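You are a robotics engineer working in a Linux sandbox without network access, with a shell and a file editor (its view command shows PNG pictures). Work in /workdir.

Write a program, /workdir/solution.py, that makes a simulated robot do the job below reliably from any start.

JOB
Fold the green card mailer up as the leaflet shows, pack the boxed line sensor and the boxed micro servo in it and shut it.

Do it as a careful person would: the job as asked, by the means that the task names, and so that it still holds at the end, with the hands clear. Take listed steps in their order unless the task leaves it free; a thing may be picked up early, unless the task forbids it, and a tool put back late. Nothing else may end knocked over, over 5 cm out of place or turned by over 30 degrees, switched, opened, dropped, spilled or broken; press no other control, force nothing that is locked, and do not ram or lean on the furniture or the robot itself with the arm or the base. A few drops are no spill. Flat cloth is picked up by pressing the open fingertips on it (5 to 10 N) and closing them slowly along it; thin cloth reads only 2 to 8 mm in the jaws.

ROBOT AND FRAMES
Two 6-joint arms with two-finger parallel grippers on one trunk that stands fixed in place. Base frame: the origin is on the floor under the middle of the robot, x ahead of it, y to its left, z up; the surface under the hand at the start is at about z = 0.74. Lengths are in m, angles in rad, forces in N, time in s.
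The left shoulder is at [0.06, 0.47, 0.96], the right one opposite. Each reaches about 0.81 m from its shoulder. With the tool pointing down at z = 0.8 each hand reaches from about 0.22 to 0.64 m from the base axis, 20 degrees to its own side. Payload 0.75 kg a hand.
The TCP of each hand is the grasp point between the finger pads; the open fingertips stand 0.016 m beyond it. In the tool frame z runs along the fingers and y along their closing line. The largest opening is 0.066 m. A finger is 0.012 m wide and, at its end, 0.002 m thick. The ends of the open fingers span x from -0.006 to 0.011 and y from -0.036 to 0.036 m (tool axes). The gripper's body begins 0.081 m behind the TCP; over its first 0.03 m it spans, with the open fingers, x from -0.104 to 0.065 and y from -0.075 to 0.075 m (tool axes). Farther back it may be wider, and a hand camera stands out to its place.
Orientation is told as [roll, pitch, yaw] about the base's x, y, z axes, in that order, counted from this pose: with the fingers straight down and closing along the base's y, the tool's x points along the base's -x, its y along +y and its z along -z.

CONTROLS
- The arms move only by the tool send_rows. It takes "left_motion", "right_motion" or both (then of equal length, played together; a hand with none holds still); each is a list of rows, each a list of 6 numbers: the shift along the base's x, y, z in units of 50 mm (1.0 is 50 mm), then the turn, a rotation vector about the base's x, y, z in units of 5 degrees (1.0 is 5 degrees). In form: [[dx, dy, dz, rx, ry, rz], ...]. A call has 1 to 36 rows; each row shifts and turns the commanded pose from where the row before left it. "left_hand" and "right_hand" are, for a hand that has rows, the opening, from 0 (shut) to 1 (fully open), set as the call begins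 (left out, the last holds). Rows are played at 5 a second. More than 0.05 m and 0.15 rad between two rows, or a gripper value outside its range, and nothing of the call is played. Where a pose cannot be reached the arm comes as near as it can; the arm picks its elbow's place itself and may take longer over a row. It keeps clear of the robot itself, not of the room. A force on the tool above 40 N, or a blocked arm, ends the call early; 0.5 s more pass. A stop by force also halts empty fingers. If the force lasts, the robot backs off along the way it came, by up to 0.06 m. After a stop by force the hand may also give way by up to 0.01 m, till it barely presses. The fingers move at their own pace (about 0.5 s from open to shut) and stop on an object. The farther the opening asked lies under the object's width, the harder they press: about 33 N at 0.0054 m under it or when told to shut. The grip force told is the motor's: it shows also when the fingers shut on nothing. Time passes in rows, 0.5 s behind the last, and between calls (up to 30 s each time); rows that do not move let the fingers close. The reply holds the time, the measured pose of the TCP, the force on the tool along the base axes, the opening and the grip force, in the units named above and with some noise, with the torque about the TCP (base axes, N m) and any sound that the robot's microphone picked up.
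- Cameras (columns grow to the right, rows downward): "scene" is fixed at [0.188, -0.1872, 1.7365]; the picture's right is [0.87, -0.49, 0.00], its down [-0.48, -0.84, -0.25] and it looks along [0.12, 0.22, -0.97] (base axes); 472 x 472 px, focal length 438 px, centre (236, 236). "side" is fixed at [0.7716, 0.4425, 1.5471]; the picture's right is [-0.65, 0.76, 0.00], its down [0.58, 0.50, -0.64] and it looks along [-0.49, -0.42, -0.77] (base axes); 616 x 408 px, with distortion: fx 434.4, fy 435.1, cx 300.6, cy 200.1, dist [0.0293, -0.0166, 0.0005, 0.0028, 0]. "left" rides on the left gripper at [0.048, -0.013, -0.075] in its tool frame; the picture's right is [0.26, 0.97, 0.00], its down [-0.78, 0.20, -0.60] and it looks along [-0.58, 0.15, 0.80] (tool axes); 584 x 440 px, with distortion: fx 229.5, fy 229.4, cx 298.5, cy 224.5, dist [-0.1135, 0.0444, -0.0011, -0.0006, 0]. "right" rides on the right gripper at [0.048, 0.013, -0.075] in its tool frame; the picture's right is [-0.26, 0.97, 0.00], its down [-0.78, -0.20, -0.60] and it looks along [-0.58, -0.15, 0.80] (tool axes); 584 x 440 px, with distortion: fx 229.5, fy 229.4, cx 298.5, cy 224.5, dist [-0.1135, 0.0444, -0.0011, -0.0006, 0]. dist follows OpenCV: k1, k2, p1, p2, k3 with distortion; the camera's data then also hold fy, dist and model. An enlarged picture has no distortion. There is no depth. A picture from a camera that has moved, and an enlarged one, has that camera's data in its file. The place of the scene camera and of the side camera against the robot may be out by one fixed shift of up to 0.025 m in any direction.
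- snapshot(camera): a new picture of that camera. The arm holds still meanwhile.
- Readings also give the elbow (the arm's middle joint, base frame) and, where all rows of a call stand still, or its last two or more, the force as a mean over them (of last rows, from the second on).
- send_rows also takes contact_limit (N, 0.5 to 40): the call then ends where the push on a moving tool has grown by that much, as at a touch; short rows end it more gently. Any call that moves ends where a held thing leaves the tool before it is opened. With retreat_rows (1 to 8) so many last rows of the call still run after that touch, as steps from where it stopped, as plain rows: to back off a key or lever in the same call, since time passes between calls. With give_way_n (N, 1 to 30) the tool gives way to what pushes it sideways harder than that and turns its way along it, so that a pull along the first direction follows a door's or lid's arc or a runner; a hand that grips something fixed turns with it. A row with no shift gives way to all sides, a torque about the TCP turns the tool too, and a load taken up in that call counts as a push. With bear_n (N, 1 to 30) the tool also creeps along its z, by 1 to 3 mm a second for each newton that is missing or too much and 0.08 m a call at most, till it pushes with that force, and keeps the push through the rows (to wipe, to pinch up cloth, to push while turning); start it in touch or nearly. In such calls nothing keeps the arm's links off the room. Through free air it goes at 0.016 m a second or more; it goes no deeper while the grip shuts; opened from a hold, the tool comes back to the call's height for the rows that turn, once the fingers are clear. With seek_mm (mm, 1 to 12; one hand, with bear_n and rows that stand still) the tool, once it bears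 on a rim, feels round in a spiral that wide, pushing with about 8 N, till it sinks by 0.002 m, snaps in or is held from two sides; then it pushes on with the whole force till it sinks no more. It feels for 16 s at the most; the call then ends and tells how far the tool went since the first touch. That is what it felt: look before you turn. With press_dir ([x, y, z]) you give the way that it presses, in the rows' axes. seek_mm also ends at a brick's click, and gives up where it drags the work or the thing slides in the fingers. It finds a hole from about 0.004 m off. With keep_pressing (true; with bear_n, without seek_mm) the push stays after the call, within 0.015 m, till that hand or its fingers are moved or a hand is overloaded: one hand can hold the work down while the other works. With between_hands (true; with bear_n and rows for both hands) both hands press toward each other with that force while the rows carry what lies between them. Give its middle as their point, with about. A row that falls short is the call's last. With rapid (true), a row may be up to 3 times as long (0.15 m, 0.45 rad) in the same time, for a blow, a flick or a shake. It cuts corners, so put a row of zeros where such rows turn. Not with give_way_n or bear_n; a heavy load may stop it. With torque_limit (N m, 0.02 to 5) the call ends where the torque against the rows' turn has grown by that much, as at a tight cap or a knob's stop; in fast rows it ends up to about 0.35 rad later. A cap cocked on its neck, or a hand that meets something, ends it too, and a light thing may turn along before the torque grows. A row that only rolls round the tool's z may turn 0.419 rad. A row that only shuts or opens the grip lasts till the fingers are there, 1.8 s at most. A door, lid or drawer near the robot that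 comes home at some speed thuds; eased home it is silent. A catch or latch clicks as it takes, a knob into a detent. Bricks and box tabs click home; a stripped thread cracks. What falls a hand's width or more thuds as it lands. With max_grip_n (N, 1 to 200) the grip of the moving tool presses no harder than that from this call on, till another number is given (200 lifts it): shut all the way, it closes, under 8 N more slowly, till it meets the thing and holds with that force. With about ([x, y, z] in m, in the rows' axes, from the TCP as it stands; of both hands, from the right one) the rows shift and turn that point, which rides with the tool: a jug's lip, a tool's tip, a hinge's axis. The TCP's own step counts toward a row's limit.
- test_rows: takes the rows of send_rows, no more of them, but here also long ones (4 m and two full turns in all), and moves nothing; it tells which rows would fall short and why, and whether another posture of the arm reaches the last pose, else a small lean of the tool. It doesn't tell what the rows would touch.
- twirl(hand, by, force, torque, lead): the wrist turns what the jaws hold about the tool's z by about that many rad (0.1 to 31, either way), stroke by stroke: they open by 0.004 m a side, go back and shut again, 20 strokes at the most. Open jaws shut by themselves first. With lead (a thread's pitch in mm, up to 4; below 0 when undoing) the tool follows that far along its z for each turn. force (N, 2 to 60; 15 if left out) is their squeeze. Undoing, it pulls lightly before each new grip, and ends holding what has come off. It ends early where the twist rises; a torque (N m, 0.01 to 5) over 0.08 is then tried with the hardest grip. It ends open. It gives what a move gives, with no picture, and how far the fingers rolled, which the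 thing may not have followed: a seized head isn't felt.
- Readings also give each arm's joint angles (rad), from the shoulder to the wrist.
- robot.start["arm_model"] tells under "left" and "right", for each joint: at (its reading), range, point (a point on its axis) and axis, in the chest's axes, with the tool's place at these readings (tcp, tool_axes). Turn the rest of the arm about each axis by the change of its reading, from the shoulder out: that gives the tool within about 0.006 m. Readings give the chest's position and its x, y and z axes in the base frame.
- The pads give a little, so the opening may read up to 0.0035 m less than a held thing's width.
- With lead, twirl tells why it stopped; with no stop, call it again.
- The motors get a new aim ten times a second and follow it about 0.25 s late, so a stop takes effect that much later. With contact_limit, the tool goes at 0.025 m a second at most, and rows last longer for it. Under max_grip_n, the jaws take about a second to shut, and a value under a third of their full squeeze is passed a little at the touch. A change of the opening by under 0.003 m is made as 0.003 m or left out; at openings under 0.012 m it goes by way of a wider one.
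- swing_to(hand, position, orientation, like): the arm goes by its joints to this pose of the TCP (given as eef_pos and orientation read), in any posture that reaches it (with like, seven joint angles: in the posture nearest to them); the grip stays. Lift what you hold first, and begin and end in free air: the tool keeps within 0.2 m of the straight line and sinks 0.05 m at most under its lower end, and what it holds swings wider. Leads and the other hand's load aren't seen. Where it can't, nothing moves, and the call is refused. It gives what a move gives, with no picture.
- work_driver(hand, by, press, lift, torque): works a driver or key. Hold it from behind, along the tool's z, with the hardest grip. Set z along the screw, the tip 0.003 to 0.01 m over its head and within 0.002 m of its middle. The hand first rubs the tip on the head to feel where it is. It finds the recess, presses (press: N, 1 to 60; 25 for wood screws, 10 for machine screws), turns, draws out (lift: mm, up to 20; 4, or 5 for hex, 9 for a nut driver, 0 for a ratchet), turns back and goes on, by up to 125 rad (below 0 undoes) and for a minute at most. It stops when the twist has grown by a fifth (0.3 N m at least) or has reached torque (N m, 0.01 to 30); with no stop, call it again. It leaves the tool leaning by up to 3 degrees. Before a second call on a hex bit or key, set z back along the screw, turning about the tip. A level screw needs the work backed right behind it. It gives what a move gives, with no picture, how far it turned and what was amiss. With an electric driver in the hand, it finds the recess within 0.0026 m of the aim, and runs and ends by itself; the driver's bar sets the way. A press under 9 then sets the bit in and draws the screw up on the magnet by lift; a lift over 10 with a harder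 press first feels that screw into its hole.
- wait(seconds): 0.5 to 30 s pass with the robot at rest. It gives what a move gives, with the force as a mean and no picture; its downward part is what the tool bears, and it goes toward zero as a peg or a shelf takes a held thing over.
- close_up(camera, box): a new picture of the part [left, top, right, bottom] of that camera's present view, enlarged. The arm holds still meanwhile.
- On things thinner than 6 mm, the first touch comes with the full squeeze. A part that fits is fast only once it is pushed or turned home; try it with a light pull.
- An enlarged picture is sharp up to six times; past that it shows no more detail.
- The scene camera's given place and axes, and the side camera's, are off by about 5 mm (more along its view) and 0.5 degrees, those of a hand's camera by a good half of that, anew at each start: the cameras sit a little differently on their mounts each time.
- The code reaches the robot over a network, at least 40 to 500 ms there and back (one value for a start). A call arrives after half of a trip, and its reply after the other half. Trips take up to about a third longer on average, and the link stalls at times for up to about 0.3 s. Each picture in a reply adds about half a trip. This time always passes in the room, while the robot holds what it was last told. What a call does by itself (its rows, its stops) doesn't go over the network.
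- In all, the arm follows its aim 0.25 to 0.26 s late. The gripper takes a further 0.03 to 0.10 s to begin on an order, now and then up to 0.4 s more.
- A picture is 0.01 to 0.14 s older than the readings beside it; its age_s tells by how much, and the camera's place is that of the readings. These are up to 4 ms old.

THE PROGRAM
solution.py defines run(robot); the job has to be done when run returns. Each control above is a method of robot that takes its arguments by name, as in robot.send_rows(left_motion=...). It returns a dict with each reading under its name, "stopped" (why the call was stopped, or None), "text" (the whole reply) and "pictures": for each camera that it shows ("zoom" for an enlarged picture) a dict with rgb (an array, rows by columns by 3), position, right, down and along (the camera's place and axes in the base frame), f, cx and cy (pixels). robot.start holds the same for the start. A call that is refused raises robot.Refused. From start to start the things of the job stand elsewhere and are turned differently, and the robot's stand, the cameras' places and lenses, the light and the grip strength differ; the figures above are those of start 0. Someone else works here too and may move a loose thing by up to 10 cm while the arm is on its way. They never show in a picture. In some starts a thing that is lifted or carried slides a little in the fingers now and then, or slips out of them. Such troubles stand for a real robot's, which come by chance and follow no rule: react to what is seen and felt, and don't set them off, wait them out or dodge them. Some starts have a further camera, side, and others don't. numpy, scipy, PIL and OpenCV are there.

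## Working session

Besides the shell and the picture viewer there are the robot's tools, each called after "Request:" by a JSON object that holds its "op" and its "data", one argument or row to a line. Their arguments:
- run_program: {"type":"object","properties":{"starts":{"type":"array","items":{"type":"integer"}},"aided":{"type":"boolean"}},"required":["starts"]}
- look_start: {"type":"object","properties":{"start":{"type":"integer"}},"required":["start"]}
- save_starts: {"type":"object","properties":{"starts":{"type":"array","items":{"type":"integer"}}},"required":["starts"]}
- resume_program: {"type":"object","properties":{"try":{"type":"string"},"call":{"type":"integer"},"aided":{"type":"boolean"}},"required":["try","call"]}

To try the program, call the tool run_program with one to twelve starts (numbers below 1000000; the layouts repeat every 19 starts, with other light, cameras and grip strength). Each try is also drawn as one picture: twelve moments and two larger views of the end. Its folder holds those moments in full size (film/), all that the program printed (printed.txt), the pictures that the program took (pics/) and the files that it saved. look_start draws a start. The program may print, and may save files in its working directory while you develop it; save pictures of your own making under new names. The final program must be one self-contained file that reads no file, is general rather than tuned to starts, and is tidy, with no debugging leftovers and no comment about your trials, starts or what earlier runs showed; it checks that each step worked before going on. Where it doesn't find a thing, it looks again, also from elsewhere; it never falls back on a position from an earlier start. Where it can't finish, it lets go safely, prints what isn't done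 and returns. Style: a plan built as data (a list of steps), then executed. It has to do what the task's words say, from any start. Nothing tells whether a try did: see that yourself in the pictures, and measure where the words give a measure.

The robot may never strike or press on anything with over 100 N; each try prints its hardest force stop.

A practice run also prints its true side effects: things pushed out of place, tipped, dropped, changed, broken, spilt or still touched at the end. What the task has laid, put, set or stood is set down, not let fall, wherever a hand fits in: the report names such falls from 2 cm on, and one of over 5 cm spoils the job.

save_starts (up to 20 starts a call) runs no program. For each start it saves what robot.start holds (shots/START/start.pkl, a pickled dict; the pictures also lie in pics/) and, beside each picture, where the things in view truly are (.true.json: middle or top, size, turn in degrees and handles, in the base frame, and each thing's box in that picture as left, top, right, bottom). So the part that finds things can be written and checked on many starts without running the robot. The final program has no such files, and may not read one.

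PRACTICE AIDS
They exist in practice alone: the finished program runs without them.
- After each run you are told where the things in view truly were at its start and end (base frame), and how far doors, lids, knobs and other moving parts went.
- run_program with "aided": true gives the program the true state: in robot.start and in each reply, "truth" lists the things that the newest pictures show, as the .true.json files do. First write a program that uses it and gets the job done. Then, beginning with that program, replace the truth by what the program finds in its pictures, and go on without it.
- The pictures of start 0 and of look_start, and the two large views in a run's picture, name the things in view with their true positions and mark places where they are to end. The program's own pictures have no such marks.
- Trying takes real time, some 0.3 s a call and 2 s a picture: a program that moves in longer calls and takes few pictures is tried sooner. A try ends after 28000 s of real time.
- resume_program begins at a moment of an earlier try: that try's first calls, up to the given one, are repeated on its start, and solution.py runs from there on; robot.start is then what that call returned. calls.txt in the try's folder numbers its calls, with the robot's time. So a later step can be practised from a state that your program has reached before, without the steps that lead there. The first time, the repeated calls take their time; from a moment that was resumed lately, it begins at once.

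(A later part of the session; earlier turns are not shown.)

```bash
cd /workdir/w; cat base.py kin.py model.py
```

```text
import numpy as np, json, cv2, time
from scipy.spatial.transform import Rotation as Rot
R0=np.diag([-1.,1,-1])
def rot_of(rpy): return Rot.from_euler('xyz',rpy).as_matrix()@R0
def rpy_of(R): return Rot.from_matrix(R@R0).as_euler('xyz')
def rv(v): return Rot.from_rotvec(v).as_matrix()
def unit(v): v=np.asarray(v,float); return v/np.linalg.norm(v)
def frame(z,y):
    z=unit(z); y=np.asarray(y,float); y=unit(y-z*(y@z)); return np.column_stack([np.cross(y,z),y,z])
def f3(v,n=1): return '['+' '.join(f'{x:.{n}f}' for x in np.ravel(v))+']'
class Bot:
    def __init__(s,robot):
        s.r=robot; s.last=robot.start
        s.cmd={h:s.pose(h) for h in('left','right')}
    def pose(s,h): return np.array(s.last[h+'_eef_pos']),rot_of(s.last[h+'_orientation'])
    def move(s,speed=0.02,turn=0.1,settle=0,**kw):
        paths={h:kw.pop(h) for h in('left','right') if h in kw}
        rows={h:[] for h in paths}
        for k in range(max(len(p) for p in paths.values())):
            seg={}
            for h,p in paths.items():
                P,R=p[min(k,len(p)-1)]
                seg[h]=(np.array(P)-s.cmd[h][0],Rot.from_matrix(R@s.cmd[h][1].T).as_rotvec()); s.cmd[h]=(np.array(P,float),R)
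            n=int(max(1,np.ceil(max(max(np.linalg.norm(d)/speed,np.linalg.norm(w)/turn) for d,w in seg.values()))))
            for h,(d,w) in seg.items(): rows[h]+=[list(d/n/0.05)+list(w/n/np.radians(5))]*n
        for h in rows: rows[h]+=[[0]*6]*settle
        N=len(rows[h])
        for i in range(0,N,36):
            s.last=s.r.send_rows(**{h+'_motion':rows[h][i:i+36] for h in rows},**kw)
            if s.last['stopped']:
                print('STOPPED',s.last['stopped'])
                for h in rows: s.cmd[h]=s.pose(h)
                break
        with open('log.jsonl','a') as f:
            f.write(json.dumps({'cmd':{h:[s.cmd[h][0].tolist(),s.cmd[h][1].tolist()] for h in s.cmd},'r':{k:v for k,v in s.last.items() if k not in('pictures',)}})+'\n')
        return s.last
    def show(s,h,tag=''):
        p,R=s.pose(h); c,Rc=s.cmd[h]
        print(tag,h,'t',s.last['time_s'],'pos',f3(p*1e3),'err',f3((p-c)*1e3),'rerr',f3(np.degrees(Rot.from_matrix(R@Rc.T).as_rotvec())),'F',s.last[h+'_wrist_force'],'w',s.last[h+'_grip_width'])
def project(c,P):
    d=np.atleast_2d(P)-c['position']; z=d@c['along']; x=d@c['right']/z; y=d@c['down']/z
    if 'dist' in c:
        k1,k2,p1,p2,k3=c['dist']; r2=x*x+y*y; g=1+k1*r2+k2*r2*r2
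        x,y=x*g+2*p1*x*y+p2*(r2+2*x*x),y*g+p1*(r2+2*y*y)+2*p2*x*y
    return np.column_stack([c['cx']+c['f']*x,c['cy']+c.get('fy',c['f'])*y])
def zoom(robot,cam,P,size):
    c=robot.start['pictures'][cam]; u,v=project(c,P)[0]; H,W=c['rgb'].shape[:2]
    r=size/2*c['f']/((np.array(P)-c['position'])@c['along']); rx=r*W/H
    u=np.clip(u,rx,W-rx); v=np.clip(v,r,H-r)
    return robot.close_up(camera=cam,box=[int(u-rx),int(v-r),int(u+rx),int(v+r)])
STD=('stops so','time_s','left_','right_','left joints','right joints','chest','taken')
def extra(r): return [l for l in r['text'].split('\n') if not l.startswith(STD)]
SH={'left':np.array([0.06,0.47,0.96]),'right':np.array([0.06,-0.47,0.96])}
def lean(az,tilt,y):
    az,tilt=np.radians([az,tilt]); return frame((np.sin(tilt)*np.cos(az),np.sin(tilt)*np.sin(az),-np.cos(tilt)),y)
def tip(P,R): return (np.array(P,float)-0.016*R[:,2],R)
def short(n):
    return n.replace('green card mailer','').replace('right','R').replace('left','L').replace(' wall','').replace(' ','')
def angles(r): return {short(t['name']):t['now'] for t in r.get('truth',[]) if 'now' in t}
def state(r):
    o=''
    for t in r.get('truth',[]):
        if t['name']=='green card mailer': o=f"M{f3(np.array(t['centre'])*1e3,0)}{t['yaw']:.0f}/{t['tilt']} "
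    return o+' '.join(f'{k}={v:.0f}' for k,v in sorted(angles(r).items()) if abs(v)>0.6)

def mk(b):
    def mv(tag,**k):
        r=b.move(**k); o=tag
        for h in('left','right'):
            if h in k:
                p,R=b.pose(h); c,Rc=b.cmd[h]; t=p+0.016*R[:,2]
                o+=f" {h[0]}tip{f3(t*1e3)} e{f3((t-c-0.016*Rc[:,2])*1e3,0)} F{f3(r[h+'_wrist_force'],0)}"
        print(o,state(r),*extra(r)); return r
    return mv
def load(f):
    c=json.load(open(f[:-4]+'.json')); c={k:(np.array(v) if isinstance(v,list) else v) for k,v in c.items()}
    c['rgb']=cv2.imread(f)[:,:,::-1].copy(); return c
L1=np.hypot(0.3,0.05955); A1=np.arctan2(0.05955,0.3); L2=0.3; L3=0.1997
def ry(a): c,s=np.cos(a),np.sin(a); return np.array([[c,0,s],[0,1,0],[-s,0,c]])
def rz(a): c,s=np.cos(a),np.sin(a); return np.array([[c,-s,0],[s,c,0],[0,0,1]])
def rx(a): c,s=np.cos(a),np.sin(a); return np.array([[1,0,0],[0,c,-s],[0,s,c]])
E=np.array([[0,0,1.],[0,1,0],[-1,0,0]])
def fk(h,q):
    """q = six joints. Returns tcp, R, elbow, wrist."""
    g=1 if h=='right' else -1
    A=rz(g*q[0])@ry(q[1]); el=SH[h]+A@[0.05955,0,0.3]
    B=A@ry(q[2]-np.pi/2+0.0); wr=el+B@[L2,0,0]
    C=B@rx(g*q[3])@ry(q[4])@rx(g*q[5]); R=C@E
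    return wr+L3*R[:,2],R,el,wr
def ik(h,p,R,flip=False):
    g=1 if h=='right' else -1
    w=np.array(p)-L3*R[:,2]-SH[h]; az=np.arctan2(w[1],w[0]); r=np.hypot(w[0],w[1]); d=np.hypot(r,w[2])
    if d>L1+L2: return None
    e=np.arctan2(w[2],r)+np.arccos((L1*L1+d*d-L2*L2)/(2*L1*d)); q1=np.pi/2-e-A1
    slope=np.arctan2(L1*np.sin(e)-w[2],r-L1*np.cos(e)); q2=slope-q1+np.pi/2
    M=(rz(az)@ry(slope)).T@R@E.T
    s=-1 if flip else 1
    b=s*np.arccos(np.clip(M[0,0],-1,1)); a=np.arctan2(s*M[1,0],-s*M[2,0]); c=np.arctan2(s*M[0,1],s*M[0,2])
    return np.array([g*az,q1,q2,g*a,b,g*c])
TIP=np.array([0.0036,0,0.0156])
def jac(h,q):
    """Jacobian of the fingertip."""
    p,R=fk(h,q)[:2]; p=p+R@TIP; J=np.zeros((6,6))
    for j in range(6):
        d=np.zeros(6); d[j]=1e-6; p2,R2=fk(h,q+d)[:2]; D=R2@R.T
        J[:3,j]=(p2+R2@TIP-p)/1e-6; J[3:,j]=np.array([D[2,1],D[0,2],D[1,0]])/1e-6
    return J
CARD=0.003
def _mirror(pts): return [(u,-v) for u,v in pts]
def _panels():
    """name -> (parent, hinge point, hinge axis, outline); flat blank, mm, u towards the lid, v to the left."""
    def both(half): return half+_mirror(half)[::-1]
    notch=[(-113.4+11*np.cos(a),11.2*np.sin(a)) for a in np.radians([15,45,70,90])]
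    P={'base':(None,(0,0),(1,0),both([(-54,93.3),(54.1,93.3)])),
       'front':('base',(-54,0),(0,1),both(notch+[(-113.4,91.2),(-54,91.2)])),
       'back':('base',(54.1,0),(0,-1),both([(54.1,91.2),(114.3,91.2)])),
       'lid':('back',(113,0),(0,-1),both([(113,83.3),(218.8,83.3)])),
       'tuck':('lid',(217.4,0),(0,-1),both([(217.4,77.7),(249,77.7),(257.2,76),(264.8,70.9),(269.2,64.1),(270.9,55.8)]))}
    ear=[(57.6,89.9),(57.6,135.8),(61.8,140.3),(95.5,140.2),(109.8,115),(111.2,89.9)]
    side={'outer':('base',93.3,[(-55.6,93.3),(-55.6,153.8),(55.6,153.8),(55.6,93.3)]),
          'top':('outer',152.3,[(-51.5,152.3),(-51.5,159.2),(51.5,159.2),(51.5,152.3)]),
          'inner':('top',159.15,[(-51.4,159.2),(-48.4,216.9),(-40,216.9),(-16,216.9),(16,216.9),(40,216.9),(48.4,216.9),(51.4,159.2)]),
          'fear':('front',89.9,[(-u,v) for u,v in ear]),'bear':('back',89.9,ear),
          'wing':('lid',81.85,[(116.5,81.85),(117.7,90.7),(121.6,99.2),(128,107.6),(137,116.3),(149,125.1),(160.8,132.3),(193.5,132.3),(212.2,81.85)])}
    for s,g in(('L',1),('R',-1)):
        for n,(par,v,pts) in side.items():
            P[s+n]=(s+par if par in side else par,(0,g*v),(g,0),pts if g>0 else _mirror(pts))
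    return {n:(par,np.array([*p,0])*1e-3,np.array([*a,0.]),np.array([(u,v,0) for u,v in pts])*1e-3) for n,(par,p,a,pts) in P.items()}
PANELS=_panels()
def place_panels(pose,fold):
    """pose = (x, y, z of the card's mid-plane, yaw); fold = {panel: degrees}. -> {panel: (R, t)}"""
    out={'base':(rz(pose[3]),np.array(pose[:3],float))}
    for n,(par,p,a,_) in PANELS.items():
        if par:
            R,t=out[par]; H=rv(a*np.radians(fold.get(n,0))); out[n]=(R@H,t+R@(p-H@p))
    return out
def inside(poly,pts):
    x,y=pts[:,0:1],pts[:,1:2]; a=poly; b=np.roll(poly,-1,0)
    with np.errstate(divide='ignore',invalid='ignore'):
        hit=((a[:,1]>y)!=(b[:,1]>y))&(x<a[:,0]+(y-a[:,1])*(b[:,0]-a[:,0])/(b[:,1]-a[:,1]))
    return hit.sum(1)%2==1
def _rim(step=0.004):
    rows=[]
    for n,(_,_,_,poly) in PANELS.items():
        for a,b in zip(poly,np.roll(poly,-1,0)):
            L=np.linalg.norm(b-a); t=(b-a)/L; o=np.array([t[1],-t[0],0])
            if inside(poly,((a+b)/2+3e-4*o)[None])[0]: o=-o
            k=max(1,int((L-0.002)/step))
            for s in (np.arange(k)+0.5)/k:
                p=a+(b-a)*s
                if n[1:]=='inner' and abs(p[1])>0.216 and 0.015<abs(p[0])<0.041: continue
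                rows.append((n,p,t,o))
    names=np.array([r[0] for r in rows]); P,T,O=(np.array([r[i] for r in rows]) for i in(1,2,3))
    free=np.ones(len(P),bool)
    for d in(0.001,0.004,0.007):
        for n in PANELS: free&=~inside(PANELS[n][3],P+d*O)
    return names,P,T,O,free
RIM=_rim()
```

```bash
cd /workdir/w; cat arm.py
```

```text
SIDES=('left','right'); SGN={'left':1,'right':-1}
DRAG=np.array([5,11.5,5,1,0,6])*1e-3
STIFF=np.array([43,265,227,78,37,10.4])
def logm(R): return Rot.from_matrix(R).as_rotvec()
def tip_of(h,q): p,R=fk(h,q)[:2]; return p+R@TIP,R
def joints_for(h,P,R): return ik(h,np.asarray(P)-R@TIP,R)
def sag(h,q):
    p,R,el,wr=fk(h,q); out=rz(-SGN[h]*q[0])[:,0]; c=p-0.12*R[:,2]-0.01*R[:,0]
    t2=9.81*(0.7*(wr-el)+0.9*(c-el))@out; t1=t2+9.81*2.6*(el-SH[h])@out
    return np.array([0,0.002*t1,0.0013*t2,0,0,0])
class Arm:
    def __init__(s,h,r):
        s.h=h; s.off=np.zeros(6); s.drag=np.zeros(6); s.bias=np.zeros(6); s.grip=1.0; s.read(r); s.restart()
    def read(s,r):
        h=s.h; s.q=np.delete(r[h+'_joint angles'],2); s.p=np.array(r[h+'_eef_pos']); s.R=rot_of(r[h+'_orientation'])
        s.force=np.array(r[h+'_wrist_force']); s.width=r[h+'_grip_width']
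    def restart(s): s.sent=(s.p,s.R); s.aim=s.q.copy(); s.drag[:]=0; s.push=np.zeros(3)
    def pose(s):
        P,R=tip_of(s.h,s.q+s.off); return P+s.p-fk(s.h,s.q)[0],R
    def goal(s): return tip_of(s.h,s.aim+s.off)
    def error(s):
        (P,R),(Pg,Rg)=s.pose(),s.goal(); return np.r_[P-Pg,logm(R@Rg.T)]
    def row(s,q):
        s.push=q[6:]; q=q[:6]-s.off; s.drag=np.clip(s.drag+(q-s.aim)/0.003,-1,1); s.aim=q
        P,R=tip_of(s.h,q+DRAG*s.drag-sag(s.h,q)+jac(s.h,q+s.off)[:3].T@s.push/STIFF); R=rv(-s.bias[3:])@R; p=P-s.bias[:3]-[0,0,0.007]-R@TIP
        d,w=p-s.sent[0],logm(R@s.sent[1].T); k=min(1,0.049/max(np.linalg.norm(d),1e-9),0.148/max(np.linalg.norm(w),1e-9))
        s.sent=(s.sent[0]+k*d,rv(k*w)@s.sent[1])
        return [*(k*d/0.05),*(k*w/np.radians(5))]
    def leg(s,x0,by_joints,P,R,F=(0,0,0)):
        """function of 0..1 -> joints and push"""
        q1=joints_for(s.h,P,R)
        if q1 is None: raise ValueError(f'{s.h} out of reach {P}')
        x1=np.r_[q1,F]
        if by_joints: return lambda t:x0+(x1-x0)*t
        P0,Ra=tip_of(s.h,x0); w=logm(R@Ra.T)
        return lambda t:np.r_[joints_for(s.h,P0+(P-P0)*t,rv(w*t)@Ra),(x0+(x1-x0)*t)[6:]]
class Rig:
    def __init__(s,robot):
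        s.robot=robot; s.last=robot.start; s.arm={h:Arm(h,robot.start) for h in SIDES}; s.calls=0
    def go(s,paths,speed=0.1,grip=None,by_joints=False,rest=0,learn=False,**kw):
        """paths: {hand: [(P,R),...]}; speed m/s"""
        n=max(len(p) for p in paths.values()); at={h:np.r_[s.arm[h].aim+s.arm[h].off,s.arm[h].push] for h in paths}; pts={h:[at[h]] for h in paths}; T=[0]
        for k in range(n):
            legs={h:s.arm[h].leg(at[h],by_joints,*p[min(k,len(p)-1)]) for h,p in paths.items()}
            for t in np.linspace(0,1,9)[1:]:
                dt=1e-6
                for h in paths:
                    q=legs[h](t); (P0,Ra),(P1,Rb)=tip_of(h,at[h]),tip_of(h,q)
                    dt=max(dt,np.linalg.norm(P1-P0)/speed,np.linalg.norm(logm(Rb@Ra.T))/min(0.6,speed*12),np.abs(q-at[h])[:6].max()/min(1.0,speed*20),np.abs(q-at[h])[6:].max()/15); at[h]=q; pts[h].append(q)
                T.append(T[-1]+dt)
        N=max(1,int(np.ceil(T[-1]/0.2))); ts=np.r_[np.linspace(0,T[-1],N+1)[1:],[T[-1]]*rest]
        Q={h:np.column_stack([np.interp(ts,T,c) for c in np.array(pts[h]).T]) for h in paths}
        for h,g in (grip or {}).items(): s.arm[h].grip=g; kw[h+'_hand']=g
        for i in range(0,len(ts),36):
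            s.take(s.robot.send_rows(**{h+'_motion':[s.arm[h].row(q) for q in Q[h][i:i+36]] for h in paths},**kw))
            if s.last['stopped'] or 'out of reach' in s.last['text']:
                print('STOPPED',s.last['stopped'])
                for h in paths: s.arm[h].restart()
                return False
        if learn:
            for h in paths: s.arm[h].bias+=s.arm[h].error()*np.array([.7,.7,.7,.4,.4,.4])
        return True
    def take(s,r):
        s.last=r; s.calls+=1
        for a in s.arm.values(): a.read(r)
        with open('log.jsonl','a') as f:
            f.write(json.dumps({'arm':{h:{'sent':[a.sent[0].tolist(),a.sent[1].tolist()],'aim':a.aim.tolist(),'drag':a.drag.tolist(),'bias':a.bias.tolist(),'off':a.off.tolist(),'push':a.push.tolist(),'grip':a.grip} for h,a in s.arm.items()},'r':{k:v for k,v in r.items() if k!='pictures'}})+'\n')
    def restore(s,run):
        for l in open(f'/workdir/runs/{run}/log.jsonl'):
            d=json.loads(l)
            if d['r']['time_s']>s.robot.start['time_s']+1e-6: break
            keep=d
        for h,a in s.arm.items():
            d=keep['arm'][h]; a.sent=tuple(map(np.array,d['sent'])); a.grip=d['grip']
            for k in('aim','drag','bias','off','push'): setattr(a,k,np.array(d[k]))
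import pickle
class Halt(Exception): pass
class Dev:
    """Experiment helpers in the mailer frame (mm, z from the bench)."""
    def __init__(s,robot,start=7,run=None):
        s.rig=Rig(robot); s.robot=robot; pose,s.cal=pickle.load(open(f'/workdir/w/cal{start}.pkl','rb')); s.M=np.r_[pose[:2],0.74]; s.yaw=pose[2]; s.side=1; s.ang={}; s.fold={}; s.was={}
        s.shift=pose-{7:(0.3552,0.0104,0),0:(0.3322,-0.0519,0.003)}[start]
        for h in SIDES: s.rig.arm[h].off=s.cal[h][:6]
        if run: s.rig.restore(run)
        s.track()
    def track(s):
        for t in s.rig.last.get('truth',[]):
            if t['name']=='green card mailer' and t['tilt']<3:
                c=np.array(t['centre'][:2])+s.shift[:2]; y=np.radians(t['yaw']+90)+s.shift[2]; s.seen=t
                if np.abs(c-s.M[:2]).max()>0.0009: s.M[:2]=c
                if abs(y-s.yaw)>0.012: s.yaw=y
        s.ang.update(angles(s.rig.last))
    def W(s,p,R,F=(0,0,0)):
        if s.side<0: m=np.diag([1.,-1,1]); p,R,F=m@np.array(p,float),m@R@m,m@np.array(F,float)
        return s.M+rz(s.yaw)@np.array(p,float)*1e-3,rz(s.yaw)@R,rz(s.yaw)@F
    def go(s,tag,speed=0.1,quiet=False,fold={},**k):
        if s.side<0:
            k={{'L':'R','R':'L'}.get(a,a):b for a,b in k.items()}; fold={{'L':'R','R':'L'}.get(a[0],a[0])+a[1:]:b for a,b in fold.items()}
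            if 'grip' in k: k['grip']={SIDES[a=='left']:b for a,b in k['grip'].items()}
        if s.fold is not None: s.was=s.fold; s.fold={**s.fold,**fold}
        paths={h:[s.W(*x) for x in k.pop(h[0].upper())] for h in SIDES if h[0].upper() in k}
        M,yaw=s.M.copy(),s.yaw
        ok=s.rig.go(paths,speed,**k)
        if not ok and 'held thing' in str(s.rig.last['stopped']): ok=s.rig.go({h:p[-1:] for h,p in paths.items()},speed,**k)
        o=tag; s.track()
        if tag=='drag' and 'Fake' in str(s.robot):
            s.M[:2]=s.goal[:2]; s.yaw=s.goal[2]
            for t in s.rig.last.get('truth',[]):
                if t['name']=='green card mailer': t['centre'][:2]=s.goal[:2]-s.shift[:2]; t['yaw']=np.degrees(s.goal[2]-s.shift[2])-90
        for h in paths:
            a=s.rig.arm[h]; Q=rz(-yaw)
            o+=f" {h[0]}{f3(Q@(a.pose()[0]-M)*1e3)}e{f3(Q@a.error()[:3]*1e3,0)}F{f3(Q@a.force,0)}"
        if not quiet or not ok or extra(s.rig.last): print(o,state(s.rig.last),*extra(s.rig.last))
        if not ok: raise Halt
        return ok
    def hold(s,t): s.rig.take(s.robot.wait(seconds=t)); s.track(); print('held',state(s.rig.last))
    def hand(s,k): return s.rig.arm[SIDES[(k=='R')==(s.side>0)]]
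    def tip(s,k): return np.array([1,s.side,1])*(rz(-s.yaw)@(s.hand(k).pose()[0]-s.M))*1e3
    def reach(s,tag,k,P,R,F=(0,0,0),axes=(1,1,1),n=2):
        x=np.array(P,float)
        for _ in range(n):
            e=(s.tip(k)-P)*axes
            if np.linalg.norm(e)<1.2: break
            x=x-np.clip(e,-12,12); s.go(tag,0.03,**{k:[(x,R,F)]},rest=1)
    def shot(s,*cams):
        for c in cams: s.robot.snapshot(camera=c)
    def zoom(s,cam,p,size):
        import pickle
        c=pickle.load(open('/workdir/shots/7/start.pkl','rb'))['pictures'][cam]; P=s.W(p,np.eye(3))[0]; u,v=project(c,P)[0]; H,W=c['rgb'].shape[:2]
        r=size/2*c['f']/((P-c['position'])@c['along']); w=r*W/H
        u=np.clip(u,w,W-w); v=np.clip(v,r,H-r); s.robot.close_up(camera=cam,box=[int(u-w),int(v-r),int(u+w),int(v+r)])
def pad(X,R,s,gap,F=(0,0,0)): return (np.array(X,float)-s*gap/2*R[:,1],R,F)
def cs(a): return np.cos(np.radians(a)),np.sin(np.radians(a))
def about(H,e,a,r,off=0,n=(0,0,1)):
    c,s=cs(a); e=np.array(e,float); n=np.array(n,float)
    return np.array(H,float)+r*(c*e+s*n)+off*(s*e-c*n),c*e+s*n
def tool(du,dv,y):
    """Hand stands du, dv degrees towards +u, +v of its tip."""
    return frame(-unit([np.tan(np.radians(du)),np.tan(np.radians(dv)),1]),y)
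def T(du,dv,ro): return tool(du,dv,(*cs(ro),0))
def joystick(H,e,L,R,top,N=5):
    """land, preload, arc with the pad of the open gripper's outer finger"""
    e=np.array(e,float); X=np.array(H,float)+e*L; X[2]=0; k=np.sign(R[:,1]@e)
    land=[pad(X+3*e+[0,0,7],R,k,66.6),pad(X+3*e,R,k,66.6,(0,0,-4))]
    load=[pad(X,R,k,66.6,-N*e+[0,0,-2])]
    arc=[]
    for a in np.linspace(0,top,int(top/10)+1)[1:]:
        P,d=about(H,e,a,L,1.2); arc.append(pad(P,R,k,66.6,-N*d))
    return land,load,arc
def on_panel(name,fold,p,Rl):
    R,t=place_panels((0,0,0.0015,0),fold)[name]; return R@np.array(p,float)+t*1e3,R@Rl
```

```bash
cd /workdir/w; cat steps.py; cat e19.py; cat tail.py; cat mk.sh
```

```text
FAKE=lambda d:'Fake' in str(d.robot)
U,V,Z=np.eye(3)
def wing_grasp(f,b,l,w,be=0,r=28):
    P,R=on_panel('Lwing',{'back':b,'lid':l,'Lwing':w},(180,81.85+r,0),rz(np.radians(-be))@frame((0,-1,0),(0,0,1)))
    H=np.array([-54,0,1.5]); Q=ry(np.radians(-f)); return H+Q@(P-H),Q@R
def sweep(fn,a,b,n=4): return [fn(*(np.array(a)+(np.array(b)-np.array(a))*t)) for t in np.linspace(0,1,n+1)[1:]]
def pin(u,v,R,F,z=5): return [((u,v,z),R),((u,v,z),R,(0,0,-F))]
def wing_lift(d):
    Rh=tool(-25,-22,(0,1,0)); Rl=tool(0,14,(0,1,0)); H=(177,81.85,1.5); e=(0,1,0); N=10
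    land,load,arc=joystick(H,e,50.45,Rl,50,N)
    for a,n in((62,7),(75,4),(90,2),(102,0)):
        P,r=about(H,e,a,50.45-(10-n)*.6,1.2); arc.append(pad(P,tool(-(10-n),14,V),1,66.6,-n*r))
    d.go('to',0.2,L=[(land[0][0]+[0,0,80],Rl)],R=[((174,-45,80),Rh)],by_joints=True,grip={'right':0,'left':1},quiet=True)
    d.go('to',0.1,L=[(land[0][0]+[0,0,8],Rl)],R=[((174,-45,18),Rh)],learn=True,rest=1,quiet=True)
    d.go('near',L=land[:1],R=[((174,-45,10),Rh)],learn=True,rest=1,quiet=True)
    d.zoom('scene',(170,70,0),0.12)
    d.go('land',0.03,L=land[1:],R=pin(174,-45,Rh,24),rest=1,quiet=True)
    d.go('load',0.02,L=load,R=[((174,-45,5),Rh,(0,N/2,-24))],rest=1,quiet=True)
    d.go('arc',0.04,L=arc,R=[((174,-45,5),Rh,(0,N/2,-24))]*5+[((174,-45,5),Rh,(0,0,-20))],rest=1,fold={'Lwing':100})
    d.go('off',0.1,L=[pad((177,100,60),Rl,1,66.6),pad((177,130,70),Rl,1,66.6),((177,140,80),Rl)],R=[((174,-45,8),Rh),((174,-45,50),Rh)],quiet=True,fold={'Lwing':48})
    return 42 if FAKE(d) else min(44,d.ang.get('Llidwing',0))
def break_front(d,w):
    Rh=tool(0,-40,(-1,0,0)); g=wing_grasp
    def gt(f,b,l,w,be,N,T): P,R=g(f,b,l,w,be); r=unit([P[0]+54,0,P[2]]); return P,R,N*r+T*np.cross(r,V)
    d.go('turn',0.2,L=[(g(0,0,0,w,0,90)[0]+[0,0,20],g(0,0,0,w)[1])],R=[((-76,0,45),Rh)],by_joints=True,grip={'left':0.4},quiet=True)
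    d.go('pre',0.15,L=[g(0,0,0,w,0,66)],R=[((-76,0,14),Rh)],learn=True,rest=1,quiet=True)
    d.go('in',0.06,L=[g(0,0,0,w)],R=pin(-76,0,Rh,22),rest=1)
    d.go('pinch',L=[g(0,0,0,w)],grip={'left':0},rest=3,quiet=True); print(d.rig.arm['left'].width)
    d.zoom('scene',(20,0,40),0.14); d.fold=None
    d.go('f25',0.1,L=sweep(gt,(0,0,0,w,0,0,0),(25,12,0,25,0,2,1)))
    d.go('f68',0.15,L=sweep(gt,(25,12,0,25,0,2,1),(70,10,0,15,0,3,1)),rest=2)
    d.go('f30',0.15,L=sweep(gt,(70,10,0,15,0,3,1),(30,8,0,25,0,0,0)))
    Rp=tool(-28,-14,-U)
    d.go('f0',0.1,L=[g(30,8,0,25)]*2+sweep(g,(30,8,0,25),(0,8,0,30),3),R=[((-76,0,8),Rh),((-76,-15,50),Rh),((-50,-30,60),tool(-8,-8,-U)),((-18,-40,50),Rp),((-18,-40,14),Rp)],rest=1)
    d.fold={'front':30,'back':8,'Lwing':30}
def crank_back(d):
    Rp=tool(-28,-14,-U); g=wing_grasp; u,v=-18,-40
    def gt(b,w,be,N,T): P,R=g(0,b,0,w,be); r=unit([P[0]-54,0,P[2]]); return P,R,N*r+T*np.cross(r,V)
    d.go('pin',0.05,R=pin(u,v,Rp,24),rest=1,quiet=True)
    d.go('b55',0.1,L=sweep(gt,(8,30,0,0,0),(28,25,4,3,1.5),2)+sweep(gt,(28,25,4,3,1.5),(55,18,10,3,1),3),fold={'back':55,'Lwing':18})
    d.go('b105',0.1,L=sweep(gt,(55,18,10,3,1),(102,10,20,2,1.2),5),rest=1,fold={'back':102,'Lwing':10})
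    d.hold(4)
    d.go('ret',0.12,L=sweep(gt,(102,10,20,2,1.2),(58,25,10,0,0)),fold={'back':58,'Lwing':25})
    d.go('rel',0.1,L=[g(0,58,0,25,10)],R=[((u,v,10),Rp)],grip={'left':0.5},rest=2,quiet=True)
def behind(b,r,v,ga,de,tw=0):
    """Closed fingers on the outside of the back wall's plane."""
    P,e=about((54.1,v,1.5),U,b,r,3); n=np.cross(V,e); c,s=cs(ga); c2,s2=cs(de)
    c3,s3=cs(b-tw); e=np.array([c3,0,s3]); n=np.cross(V,e)
    return P,frame(-(c2*(c*V+s*e)+s2*n),-n)
def push_back(d):
    Rp=tool(-28,-14,-U); Rs=tool(0,-33,-U); B=behind; g=wing_grasp
    d.go('out',0.15,L=[g(0,58,0,25,10,75),B(48,125,165,24,12,0)],R=[((-18,-50,50),Rp),((-10,-170,60),tool(-5,-8,-U))],quiet=True)
    d.go('over',0.15,L=[B(49,112,150,28,10,0),B(49,105,65,30,8,0)],R=[((0,-182,40),Rs),((0,-182,14),Rs)],grip={'left':0,'right':1},rest=1,learn=True)
    d.go('pin2',0.05,R=pin(0,-182,Rs,16),rest=1)
    d.go('p100',0.1,L=sweep(B,(49,105,65,30,8,0),(105,110,50,35,20,15),5),fold={'back':100})
    d.go('p125',0.1,L=sweep(B,(105,110,50,35,20,15),(128,105,45,45,15,35),3),rest=1,fold={'back':124})
    press_back(d)
def press_back(d,top=150):
    B=behind; Rw=B(140,52,45,50,15,50)[1]
    def W(b,r,f=0): P,e=about((54.1,45,1.5),U,b,r,3.5); return P,Rw,-f*np.cross(V,e)
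    d.go('slide',0.08,L=[W(131,80),W(135,52,2)],fold={'back':135},rest=1)
    d.go('p150',0.04,L=[W(142,52,4),W(top,52,8)],rest=1,fold={'back':top})
    d.zoom('side',(0,0,30),0.2)
    d.reach('fix','L',*W(top,52,8),n=3)
    d.hold(10)
    d.go('ret',0.1,L=[W(138,52,2),W(128,75),B(112,105,50,38,20,20)]+sweep(B,(112,105,50,38,20,20),(72,105,55,25,12,0),3)+[B(72,105,160,25,12,0)],fold={'back':88})
def front_pad(a,r,v,du,dv,gap=50):
    P,e=about((-54,v,1.5),-U,a,r,1.5); R=tool(du,dv,U); return pad(P,R,-1,gap)
def push_front(d,a0=26):
    Rs=tool(0,-33,-U); v=-25; F=front_pad; R0_=tool(0,12,U)
    x=np.array([-54-59.4*cs(a0)[0]-8,v,12])
    d.go('to',0.2,L=[((-30,120,100),tool(0,20,U)),(pad(x,R0_,-1,50)[0]+[0,30,75],R0_)],R=pin(0,-182,Rs,26),grip={'left':50/66.6},by_joints=True)
    d.go('down',0.1,L=[pad(x+[0,0,40],R0_,-1,50),pad(x,R0_,-1,50)],rest=1)
    d.zoom('side',(-60,0,30),0.16)
    d.go('f90',0.05,L=[pad(x+[9,0,0],R0_,-1,50),pad((-95,v,26),R0_,-1,50),pad((-78,v,42),R0_,-1,50),F(90,50,v,-8,16)[:2]+(2.5*U,)],fold={'front':90})
    def G(a,du,f): P,R,_=F(a,50,v,du,16); c,s=cs(a); return P,R,f*np.array([s,0,c])
    d.go('f145',0.05,L=[G(110,-12,3),G(130,-16,3.5),G(142,-20,5),G(150,-20,8)],fold={'front':150},rest=1)
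    d.reach('fix','L',*G(150,-20,8),n=3)
    d.hold(10)
    d.go('ret',0.1,L=sweep(F,(150,50,v,-20,18),(76,52,v,-8,16))+[F(80,90,v,-8,16)],fold={'front':88},rest=1)
def drag(d,goal,N=6):
    Rs=tool(0,-33,-U); Rl=tool(0,30,U); d.goal=np.array(goal,float)
    d.go('to',0.2,L=[((0,200,80),Rl)],R=[((0,-182,5),Rs,(0,0,-N))],grip={'left':50/66.6},by_joints=True,quiet=True)
    d.go('to',0.1,L=[((0,182,14),Rl)],learn=True,rest=1,quiet=True)
    d.go('pin',0.05,L=pin(0,182,Rl,N),quiet=True)
    Q=rz(goal[2]-d.yaw); s=rz(-d.yaw)@np.r_[d.goal[:2]-d.M[:2],0]*1e3; F=0.4*N*unit(s)-N*Z
    d.go('drag',0.05,L=[(Q@(0,182,5)+s,Q@Rl,F)],R=[(Q@(0,-182,5)+s,Q@Rs,F)],rest=2)
    d.go('up',0.1,L=[((0,182,8),Rl),((0,170,80),Rl)],R=[((0,-182,8),Rs),((0,-182,14),Rs)],rest=1)
def ear_tip(name,wall,a,r,z,R,f=0):
    g=-1 if name[1]=='f' else 1
    P,Q=on_panel(name,{'front':wall,'back':wall,name:a},(g*(54+z),89.9+r,0),np.eye(3)); n=-Q[:,2]
    return P+n*(1.5+4.85*abs(n@R[:,0])+1.3*abs(n@R[:,1])),R,-f*n
def ears(d,top=143,nudge=False):
    Rp=T(-14,0,270); Rf=T(-10,48,30); Rb=T(-31,48,32); E=lambda n,a,R,f=0,w=88:ear_tip(n,w,a,33,23,R,f)
    d.go('to',0.2,L=[((-30,190,90),T(-5,30,40)),((60,185,60),Rb)],R=[((-30,-170,90),T(-10,-10,240)),((-12,-35,85),Rp)],grip={'left':0,'right':0.75},by_joints=True,quiet=True)
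    d.go('down',0.1,L=[((82,165,27),Rb)],R=[((-2,-35,14),Rp)],learn=True,rest=1,quiet=True)
    d.go('pin',0.05,R=pin(-2,-35,Rp,22),L=[E('Lbear',-25,Rb)],quiet=True)
    for n,R in(('Lbear',Rb),('Lfear',Rf)):
        if n=='Lfear': d.go('round',0.15,L=[((5,135,30),Rf),((-30,170,30),Rf),((-78,165,26),Rf),E(n,-22,Rf)],quiet=True)
        d.zoom('side',(0,90*d.side,30),0.13)
        d.go('e145',0.05,L=[E(n,a,R,1) for a in(0,25,50,75)]+[E(n,100,R,1,85),E(n,120,R,1,81),E(n,top,R,1,79)],fold={n:top,'back':79},rest=1)
        d.reach('fix','L',*E(n,top,R,1,79))
        d.hold(9)
        d.go('ret',0.08,L=[E(n,120,R,0,80),E(n,95,R,0,80),(E(n,95,R)[0]+[0,30,0],R)],fold={n:86},rest=1)
    if nudge:
        d.go('nf',0.12,L=[((-50,150,45),Rf),((-85,110,45),Rf),((-80,70,45),Rf),((-57,70,45),Rf)],rest=1,fold={'front':90})
        d.go('nb',0.15,L=[((-80,80,45),Rf),((-70,160,60),Rf),((95,170,85),T(0,50,30)),((98,95,85),T(10,50,30))],quiet=True)
        d.go('nb',0.06,L=[((57,95,85),T(10,50,30))],rest=1,fold={'back':88})
        d.go('nb',0.15,L=[((80,100,85),T(10,50,30)),((80,175,90),T(0,50,30))],quiet=True)
    d.go('away',0.15,L=[((0,175,70),Rf)],R=[((-2,-35,8),Rp),((-12,-35,85),Rp)])
def nudge(d):
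    Rp=T(-14,0,270); Rf=T(-10,48,30); Rn=T(10,50,30)
    d.go('pin',0.1,R=[((-2,-35,14),Rp)]+pin(-2,-35,Rp,15),L=[((-50,170,50),Rf)],quiet=True)
    d.go('nf',0.12,L=[((-95,150,45),Rf),((-95,70,45),Rf),((-57,70,45),Rf)],rest=1,fold={'front':90})
    d.go('nb',0.15,L=[((-80,80,45),Rf),((-70,160,60),Rf),((105,170,85),T(0,50,30)),((108,95,85),Rn)],quiet=True)
    d.go('nb',0.06,L=[((57,95,85),Rn)],rest=1,fold={'back':88})
    d.go('nb',0.15,L=[((85,100,85),Rn),((85,175,90),T(0,50,30))],quiet=True)
    d.go('away',0.15,L=[((0,190,90),T(0,30,0))],R=[((-2,-35,8),Rp),((-12,-35,85),Rp)])
def inner_grasp(o,s,du,N=0,r=34):
    P,R=on_panel('Linner',{'Louter':o,'Ltop':s/2,'Linner':s/2},(0,159.15+r,0),rz(np.radians(-du))@frame(-V,Z)); return P,R,N*unit(P-on_panel('Linner',{'Louter':o,'Ltop':s/2,'Linner':s/2},(0,159.15,0),R)[0])
def side_up(d):
    Rp=T(-14,-20,270); Rl=T(0,14,270); H=(0,156,1.5); N=11; G=inner_grasp
    land,load,arc=joystick(H,V,60.9,Rl,50,N)
    for a,n in((62,7),(75,3)):
        P,r=about(H,V,a,60.9-(11-n),1.2); arc.append(pad(P,T(-(11-n),14,270),-1,66.6,-n*r))
    d.go('to',0.2,L=[((-10,190,130),T(-5,10,270)),(land[0][0]+[0,0,50],Rl)],R=[((-20,-150,120),T(-10,-10,270)),((-14,-40,85),Rp)],by_joints=True,grip={'right':0,'left':1},quiet=True)
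    d.go('to',0.1,L=[(land[0][0]+[0,0,8],Rl)],R=[((0,-40,18),Rp)],learn=True,rest=1,quiet=True)
    d.go('near',L=land[:1],R=[((0,-40,10),Rp)],learn=True,rest=1,quiet=True)
    d.zoom('side',(0,150*d.side,20),0.14)
    d.go('land',0.03,L=land[1:],R=pin(0,-40,Rp,22),rest=1,quiet=True)
    d.go('load',0.02,L=load,R=[((0,-40,5),Rp,(0,N/2,-22))],rest=1)
    d.go('arc',0.04,L=arc,R=[((0,-40,5),Rp,(0,N/2,-22))]*5+[((0,-40,5),Rp,(0,0,-18))],rest=1,fold={'Ltop':37,'Linner':37})
    d.go('over',0.08,L=[G(0,86,-12)],rest=1)
    d.go('pinch',L=[G(0,86,-12)],grip={'left':0},rest=3,fold={'Ltop':43,'Linner':43}); print(d.hand('L').width)
    d.go('o45',0.08,L=sweep(G,(0,86,-12,0),(15,75,-12,3),1)+sweep(G,(15,75,-12,3),(45,50,-12,3),3),fold={'Louter':45,'Ltop':25,'Linner':25},rest=1)
    d.go('o90',0.08,L=sweep(G,(45,50,-12,3),(90,20,-12,3)),fold={'Louter':90,'Ltop':10,'Linner':10},rest=2)
    d.go('back',0.12,L=sweep(G,(90,20,-12,3),(55,30,-12,0)),fold={'Louter':50,'Ltop':15,'Linner':15},quiet=True)
    P,R,_=G(55,30,-12)
    d.go('rel',0.12,L=[(P,R),(P+[0,10,50],R)],grip={'left':52/66.6},rest=1)
def side_roll(d):
    K=lambda v,z,dv,g=52:pad((-3,v,z),T(-14,dv,270),1,g)
    d.go('to',0.15,L=[K(172,135,18),K(175,90,19)],rest=1,learn=True)
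    d.go('c1',0.07,L=[K(143,90,22),K(108,96,20),K(77,90,16)],rest=1,fold={'Louter':76,'Ltop':31,'Linner':31})
    d.go('c2',0.05,L=[K(58,80,14),K(48,66,10)],rest=1,fold={'Louter':90,'Ltop':43,'Linner':43})
    d.go('c3',0.05,L=[K(46,48,4),K(45,28,0)],rest=1,fold={'Louter':90,'Ltop':65,'Linner':65})
    d.zoom('side',(0,80*d.side,30),0.12); d.fold=None
    for g in(40,28,17,0):
        c=max(g,9.9)/2; d.go(f'sq{g}',0.05,L=[((-3,96-c-(1 if g==0 else 0),26),T(-14,0,270))],grip={'left':g/66.6},rest=2); print(d.hand('L').width)
    d.hold(2)
    d.go('open',0.05,L=[((-3,90,26),T(-14,0,270))],grip={'left':0.45},rest=2)
    d.go('up',0.1,L=[((-15,90,90),T(-14,0,270))],rest=1)
def main(robot):
    d=Dev(robot,run='029_start7'); d.fold=None; d.hand('L').restart()
    for g in(28,17,0):
        c=max(g,9.9)/2; d.go(f'sq{g}',0.05,L=[((-3,96-c-(1 if g==0 else 0),28),T(-14,0,270))],grip={'left':g/66.6},rest=2); print(d.hand('L').width)
    d.hold(2); d.zoom('side',(0,80,30),0.12); d.shot('right')
    d.go('open',0.05,L=[((-3,90,28),T(-14,0,270))],grip={'left':0.45},rest=2)
    d.go('up',0.1,L=[((-15,90,90),T(-14,0,270))],rest=1); d.shot('right','left')
def run(robot):
    try: main(robot)
    except Halt: print('HALT')
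#!/bin/bash
# usage: w/mk.sh eN [run call]
cd /workdir; cat w/base.py w/kin.py w/model.py w/arm.py w/steps.py w/$1.py w/tail.py > solution.py; shift; python3 w/dry.py solution.py "$@"
```

Request:
{"op": "resume_program", "data": {
  "try": "029_start7",
  "call": 113,
  "aided": true
}}

```text
start 7: the program ran to its end; ended at 296 s after 11 calls; force stops 0; side effects: post box left inner is still touched; picture: runs/030_start7/film.png
truly, at the start (base frame, m): green card mailer middle [0.355, 0.01, 0.741], turned -90.0 degrees; boxed line sensor middle [0.456, -0.285, 0.748], turned -122.0 degrees; green card mailer inside top [0.359, 0.01, 0.743], turned -90.0 degrees; boxed micro servo middle [0.414, 0.328, 0.748], turned -103.0 degrees; green card mailer left outer wall middle [0.355, 0.133, 0.741], turned to -0.0 degrees (shut 90.0, open 0.0); green card mailer left wall top middle [0.355, 0.166, 0.741], turned to 0.0 degrees (shut 90.0, open 0.0); green card mailer left front ear middle [0.273, 0.124, 0.741], turned to -0.0 degrees (shut 90.0, open 0.0); green card mailer left inner wall middle [0.355, 0.199, 0.741], turned to 0.0 degrees (shut 90.0, open 0.0); green card mailer left back ear middle [0.437, 0.124, 0.741], turned to 0.0 degrees (shut 90.0, open 0.0); green card mailer right wall top middle [0.355, -0.145, 0.741], turned to 0.0 degrees (shut 90.0, open 0.0); green card mailer right outer wall middle [0.355, -0.113, 0.741], turned to -0.0 degrees (shut 90.0, open 0.0); green card mailer right inner wall middle [0.355, -0.178, 0.741], turned to 0.0 degrees (shut 90.0, open 0.0); green card mailer right front ear middle [0.273, -0.103, 0.741], turned to -0.0 degrees (shut 90.0, open 0.0); green card mailer front wall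 middle [0.272, 0.01, 0.741], turned to 0.0 degrees (shut 90.0, open 0.0); green card mailer right back ear middle [0.438, -0.103, 0.741], turned to 0.0 degrees (shut 90.0, open 0.0); green card mailer back wall middle [0.439, 0.01, 0.741], turned to -0.0 degrees (shut 90.0, open 0.0)
truly, at the end (base frame, m): green card mailer middle [0.385, -0.007, 0.741], turned -89.0 degrees; boxed line sensor middle [0.456, -0.285, 0.748], turned -122.0 degrees; green card mailer inside top [0.389, -0.007, 0.743], turned -89.0 degrees; boxed micro servo middle [0.414, 0.328, 0.748], turned -103.0 degrees; green card mailer left inner wall middle [0.383, 0.095, 0.814], turned to 73.7 degrees (shut 90.0, open 0.0); green card mailer left wall top middle [0.382, 0.119, 0.795], turned to 16.2 degrees (shut 90.0, open 0.0); green card mailer right front ear middle [0.35, -0.107, 0.773], turned to 64.6 degrees (shut 90.0, open 0.0); green card mailer front wall middle [0.326, -0.008, 0.77], turned to 80.6 degrees (shut 90.0, open 0.0); green card mailer left front ear middle [0.348, 0.085, 0.773], turned to 83.0 degrees (shut 90.0, open 0.0); green card mailer left outer wall middle [0.383, 0.102, 0.767], turned to 57.9 degrees (shut 90.0, open 0.0); green card mailer right back ear middle [0.431, -0.107, 0.775], turned to 61.0 degrees (shut 90.0, open 0.0); green card mailer left lid wing middle [0.454, 0.09, 0.853], turned to 51.4 degrees (shut 90.0, open 0.0); green card mailer right outer wall middle [0.387, -0.13, 0.742], turned to 0.6 degrees (shut 90.0, open 0.0); green card mailer left back ear middle [0.424, 0.089, 0.776], turned to 78.5 degrees (shut 90.0, open 0.0); green card mailer back wall middle [0.449, -0.005, 0.77], turned to 70.9 degrees (shut 90.0, open 0.0);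 green card mailer right wall top middle [0.388, -0.162, 0.742], turned to -0.4 degrees (shut 90.0, open 0.0)
truly, parts that move: green card mailer left outer wall turns from 90 (shut) to 0 (open) degrees: -0 at the start, -0 to 91.2 on the way, 57.9 at the end; green card mailer left wall top turns from 90 (shut) to 0 (open) degrees: 0 at the start, -0.8 to 32.6 on the way, 16.2 at the end; green card mailer left front ear turns from 90 (shut) to 0 (open) degrees: -0 at the start, -0 to 95.4 on the way, 83 at the end; green card mailer left inner wall turns from 90 (shut) to 0 (open) degrees: 0 at the start, -0.6 to 120.3 on the way, 73.7 at the end; green card mailer left back ear turns from 90 (shut) to 0 (open) degrees: 0 at the start, 0 to 92.7 on the way, 78.5 at the end; green card mailer right wall top turns from 90 (shut) to 0 (open) degrees: 0 at the start, -0.7 to 0 on the way, -0.4 at the end; green card mailer right outer wall turns from 90 (shut) to 0 (open) degrees: -0 at the start, -0 to 0.9 on the way, 0.6 at the end; green card mailer right inner wall turns from 90 (shut) to 0 (open) degrees: 0 at the start, 0 to 0.6 on the way, 0.6 at the end
sq28 l[2.2 77.1 32.2]e[5 -5 4]F[2 -3 -1] M[384 -8 742]-90/0 Lbackear=89 Lfrontear=89 Linner=117 Llidwing=52 Louter=90 Ltop=26 Rbackear=61 Rfrontear=82 back=70 front=81
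0.0311
sq17 l[2.0 80.7 32.1]e[5 -7 4]F[2 -6 -1] M[385 -6 741]-91/0 Lbackear=89 Lfrontear=89 Linner=116 Llidwing=52 Louter=90 Ltop=29 Rbackear=61 Rfrontear=82 back=70 front=81
0.0291
sq0 l[1.1 83.2 32.6]e[4 -7 5]F[1 -3 -1] M[386 -3 742]-92/0 Lbackear=89 Lfrontear=89 Linner=115 Llidwing=52 Louter=90 Ltop=32 Rbackear=61 Rfrontear=77 back=70 front=81
0.0277
held M[386 -2 742]-92/0 Lbackear=89 Lfrontear=89 Linner=115 Llidwing=52 Louter=90 Ltop=32 Rbackear=61 Rfrontear=76 back=70 front=81
open l[1.3 83.4 32.1]e[4 -7 4]F[3 -4 0] M[387 3 741]-92/0 Lbackear=89 Lfrontear=89 Linner=115 Llidwing=52 Louter=90 Ltop=29 Rbackear=61 Rfrontear=64 back=71 front=81
STOPPED stopped in row 4 (left hand): the held thing left the tool; the commanded pose is now the measured one
up l[-10.2 87.6 88.4]e[5 -2 -2]F[1 0 -2] M[385 -7 741]-89/0 Lbackear=78 Lfrontear=83 Linner=74 Llidwing=51 Louter=58 Ltop=16 Rbackear=61 Rfrontear=65 back=71 front=81
```

```bash
cd /workdir/runs/030_start7; ls pics; cat /workdir/w/mont.py
```

```text
156_zoom.json
156_zoom.png
157_right.json
157_right.png
161_right.json
161_right.png
162_left.json
162_left.png
import sys,cv2,numpy as np,glob
# usage: mont.py out cols height files...
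out,cols,H=sys.argv[1],int(sys.argv[2]),int(sys.argv[3])
ims=[]
for f in sys.argv[4:]:
    im=cv2.imread(f); im=cv2.resize(im,(int(im.shape[1]*H/im.shape[0]),H),interpolation=cv2.INTER_AREA if im.shape[0]>H else cv2.INTER_CUBIC)
    cv2.putText(im,f.split('/')[-1][:-4],(3,14),0,0.5,(0,0,255),1); ims.append(im)
rows=[np.hstack(ims[i:i+cols]) for i in range(0,len(ims),cols)]
W=max(r.shape[1] for r in rows)
cv2.imwrite(out,np.vstack([np.pad(r,((0,0),(0,W-r.shape[1]),(0,0))) for r in rows]))
```

View /workdir/runs/030_start7/film.png

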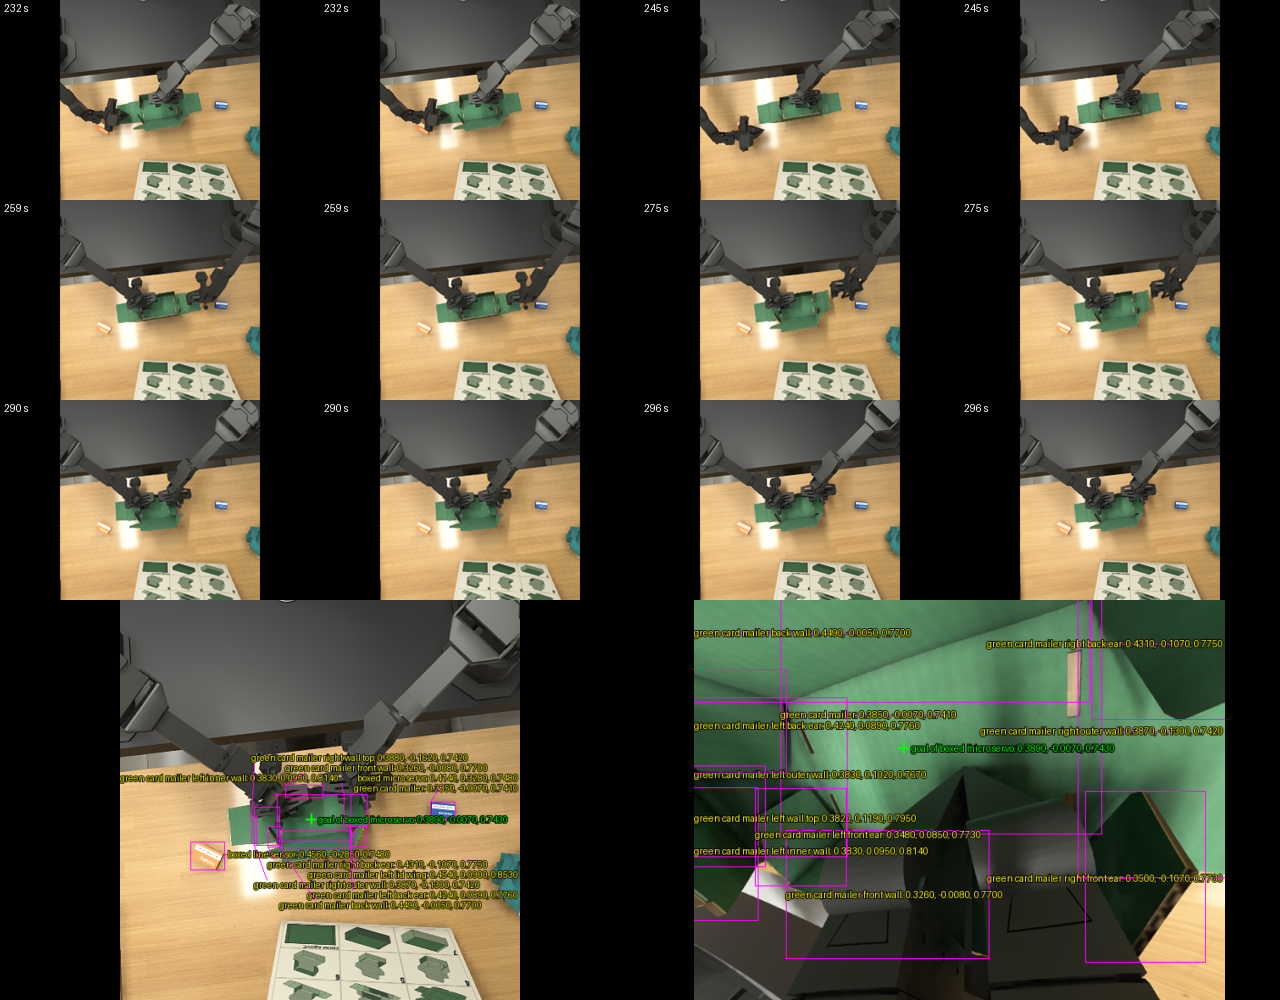

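```bash
cd /workdir/runs/030_start7; python3 /workdir/w/mont.py /workdir/w/m.png 2 440 pics/156_zoom.png pics/157_right.png pics/161_right.png pics/162_left.png
```

```text
(no output)
```

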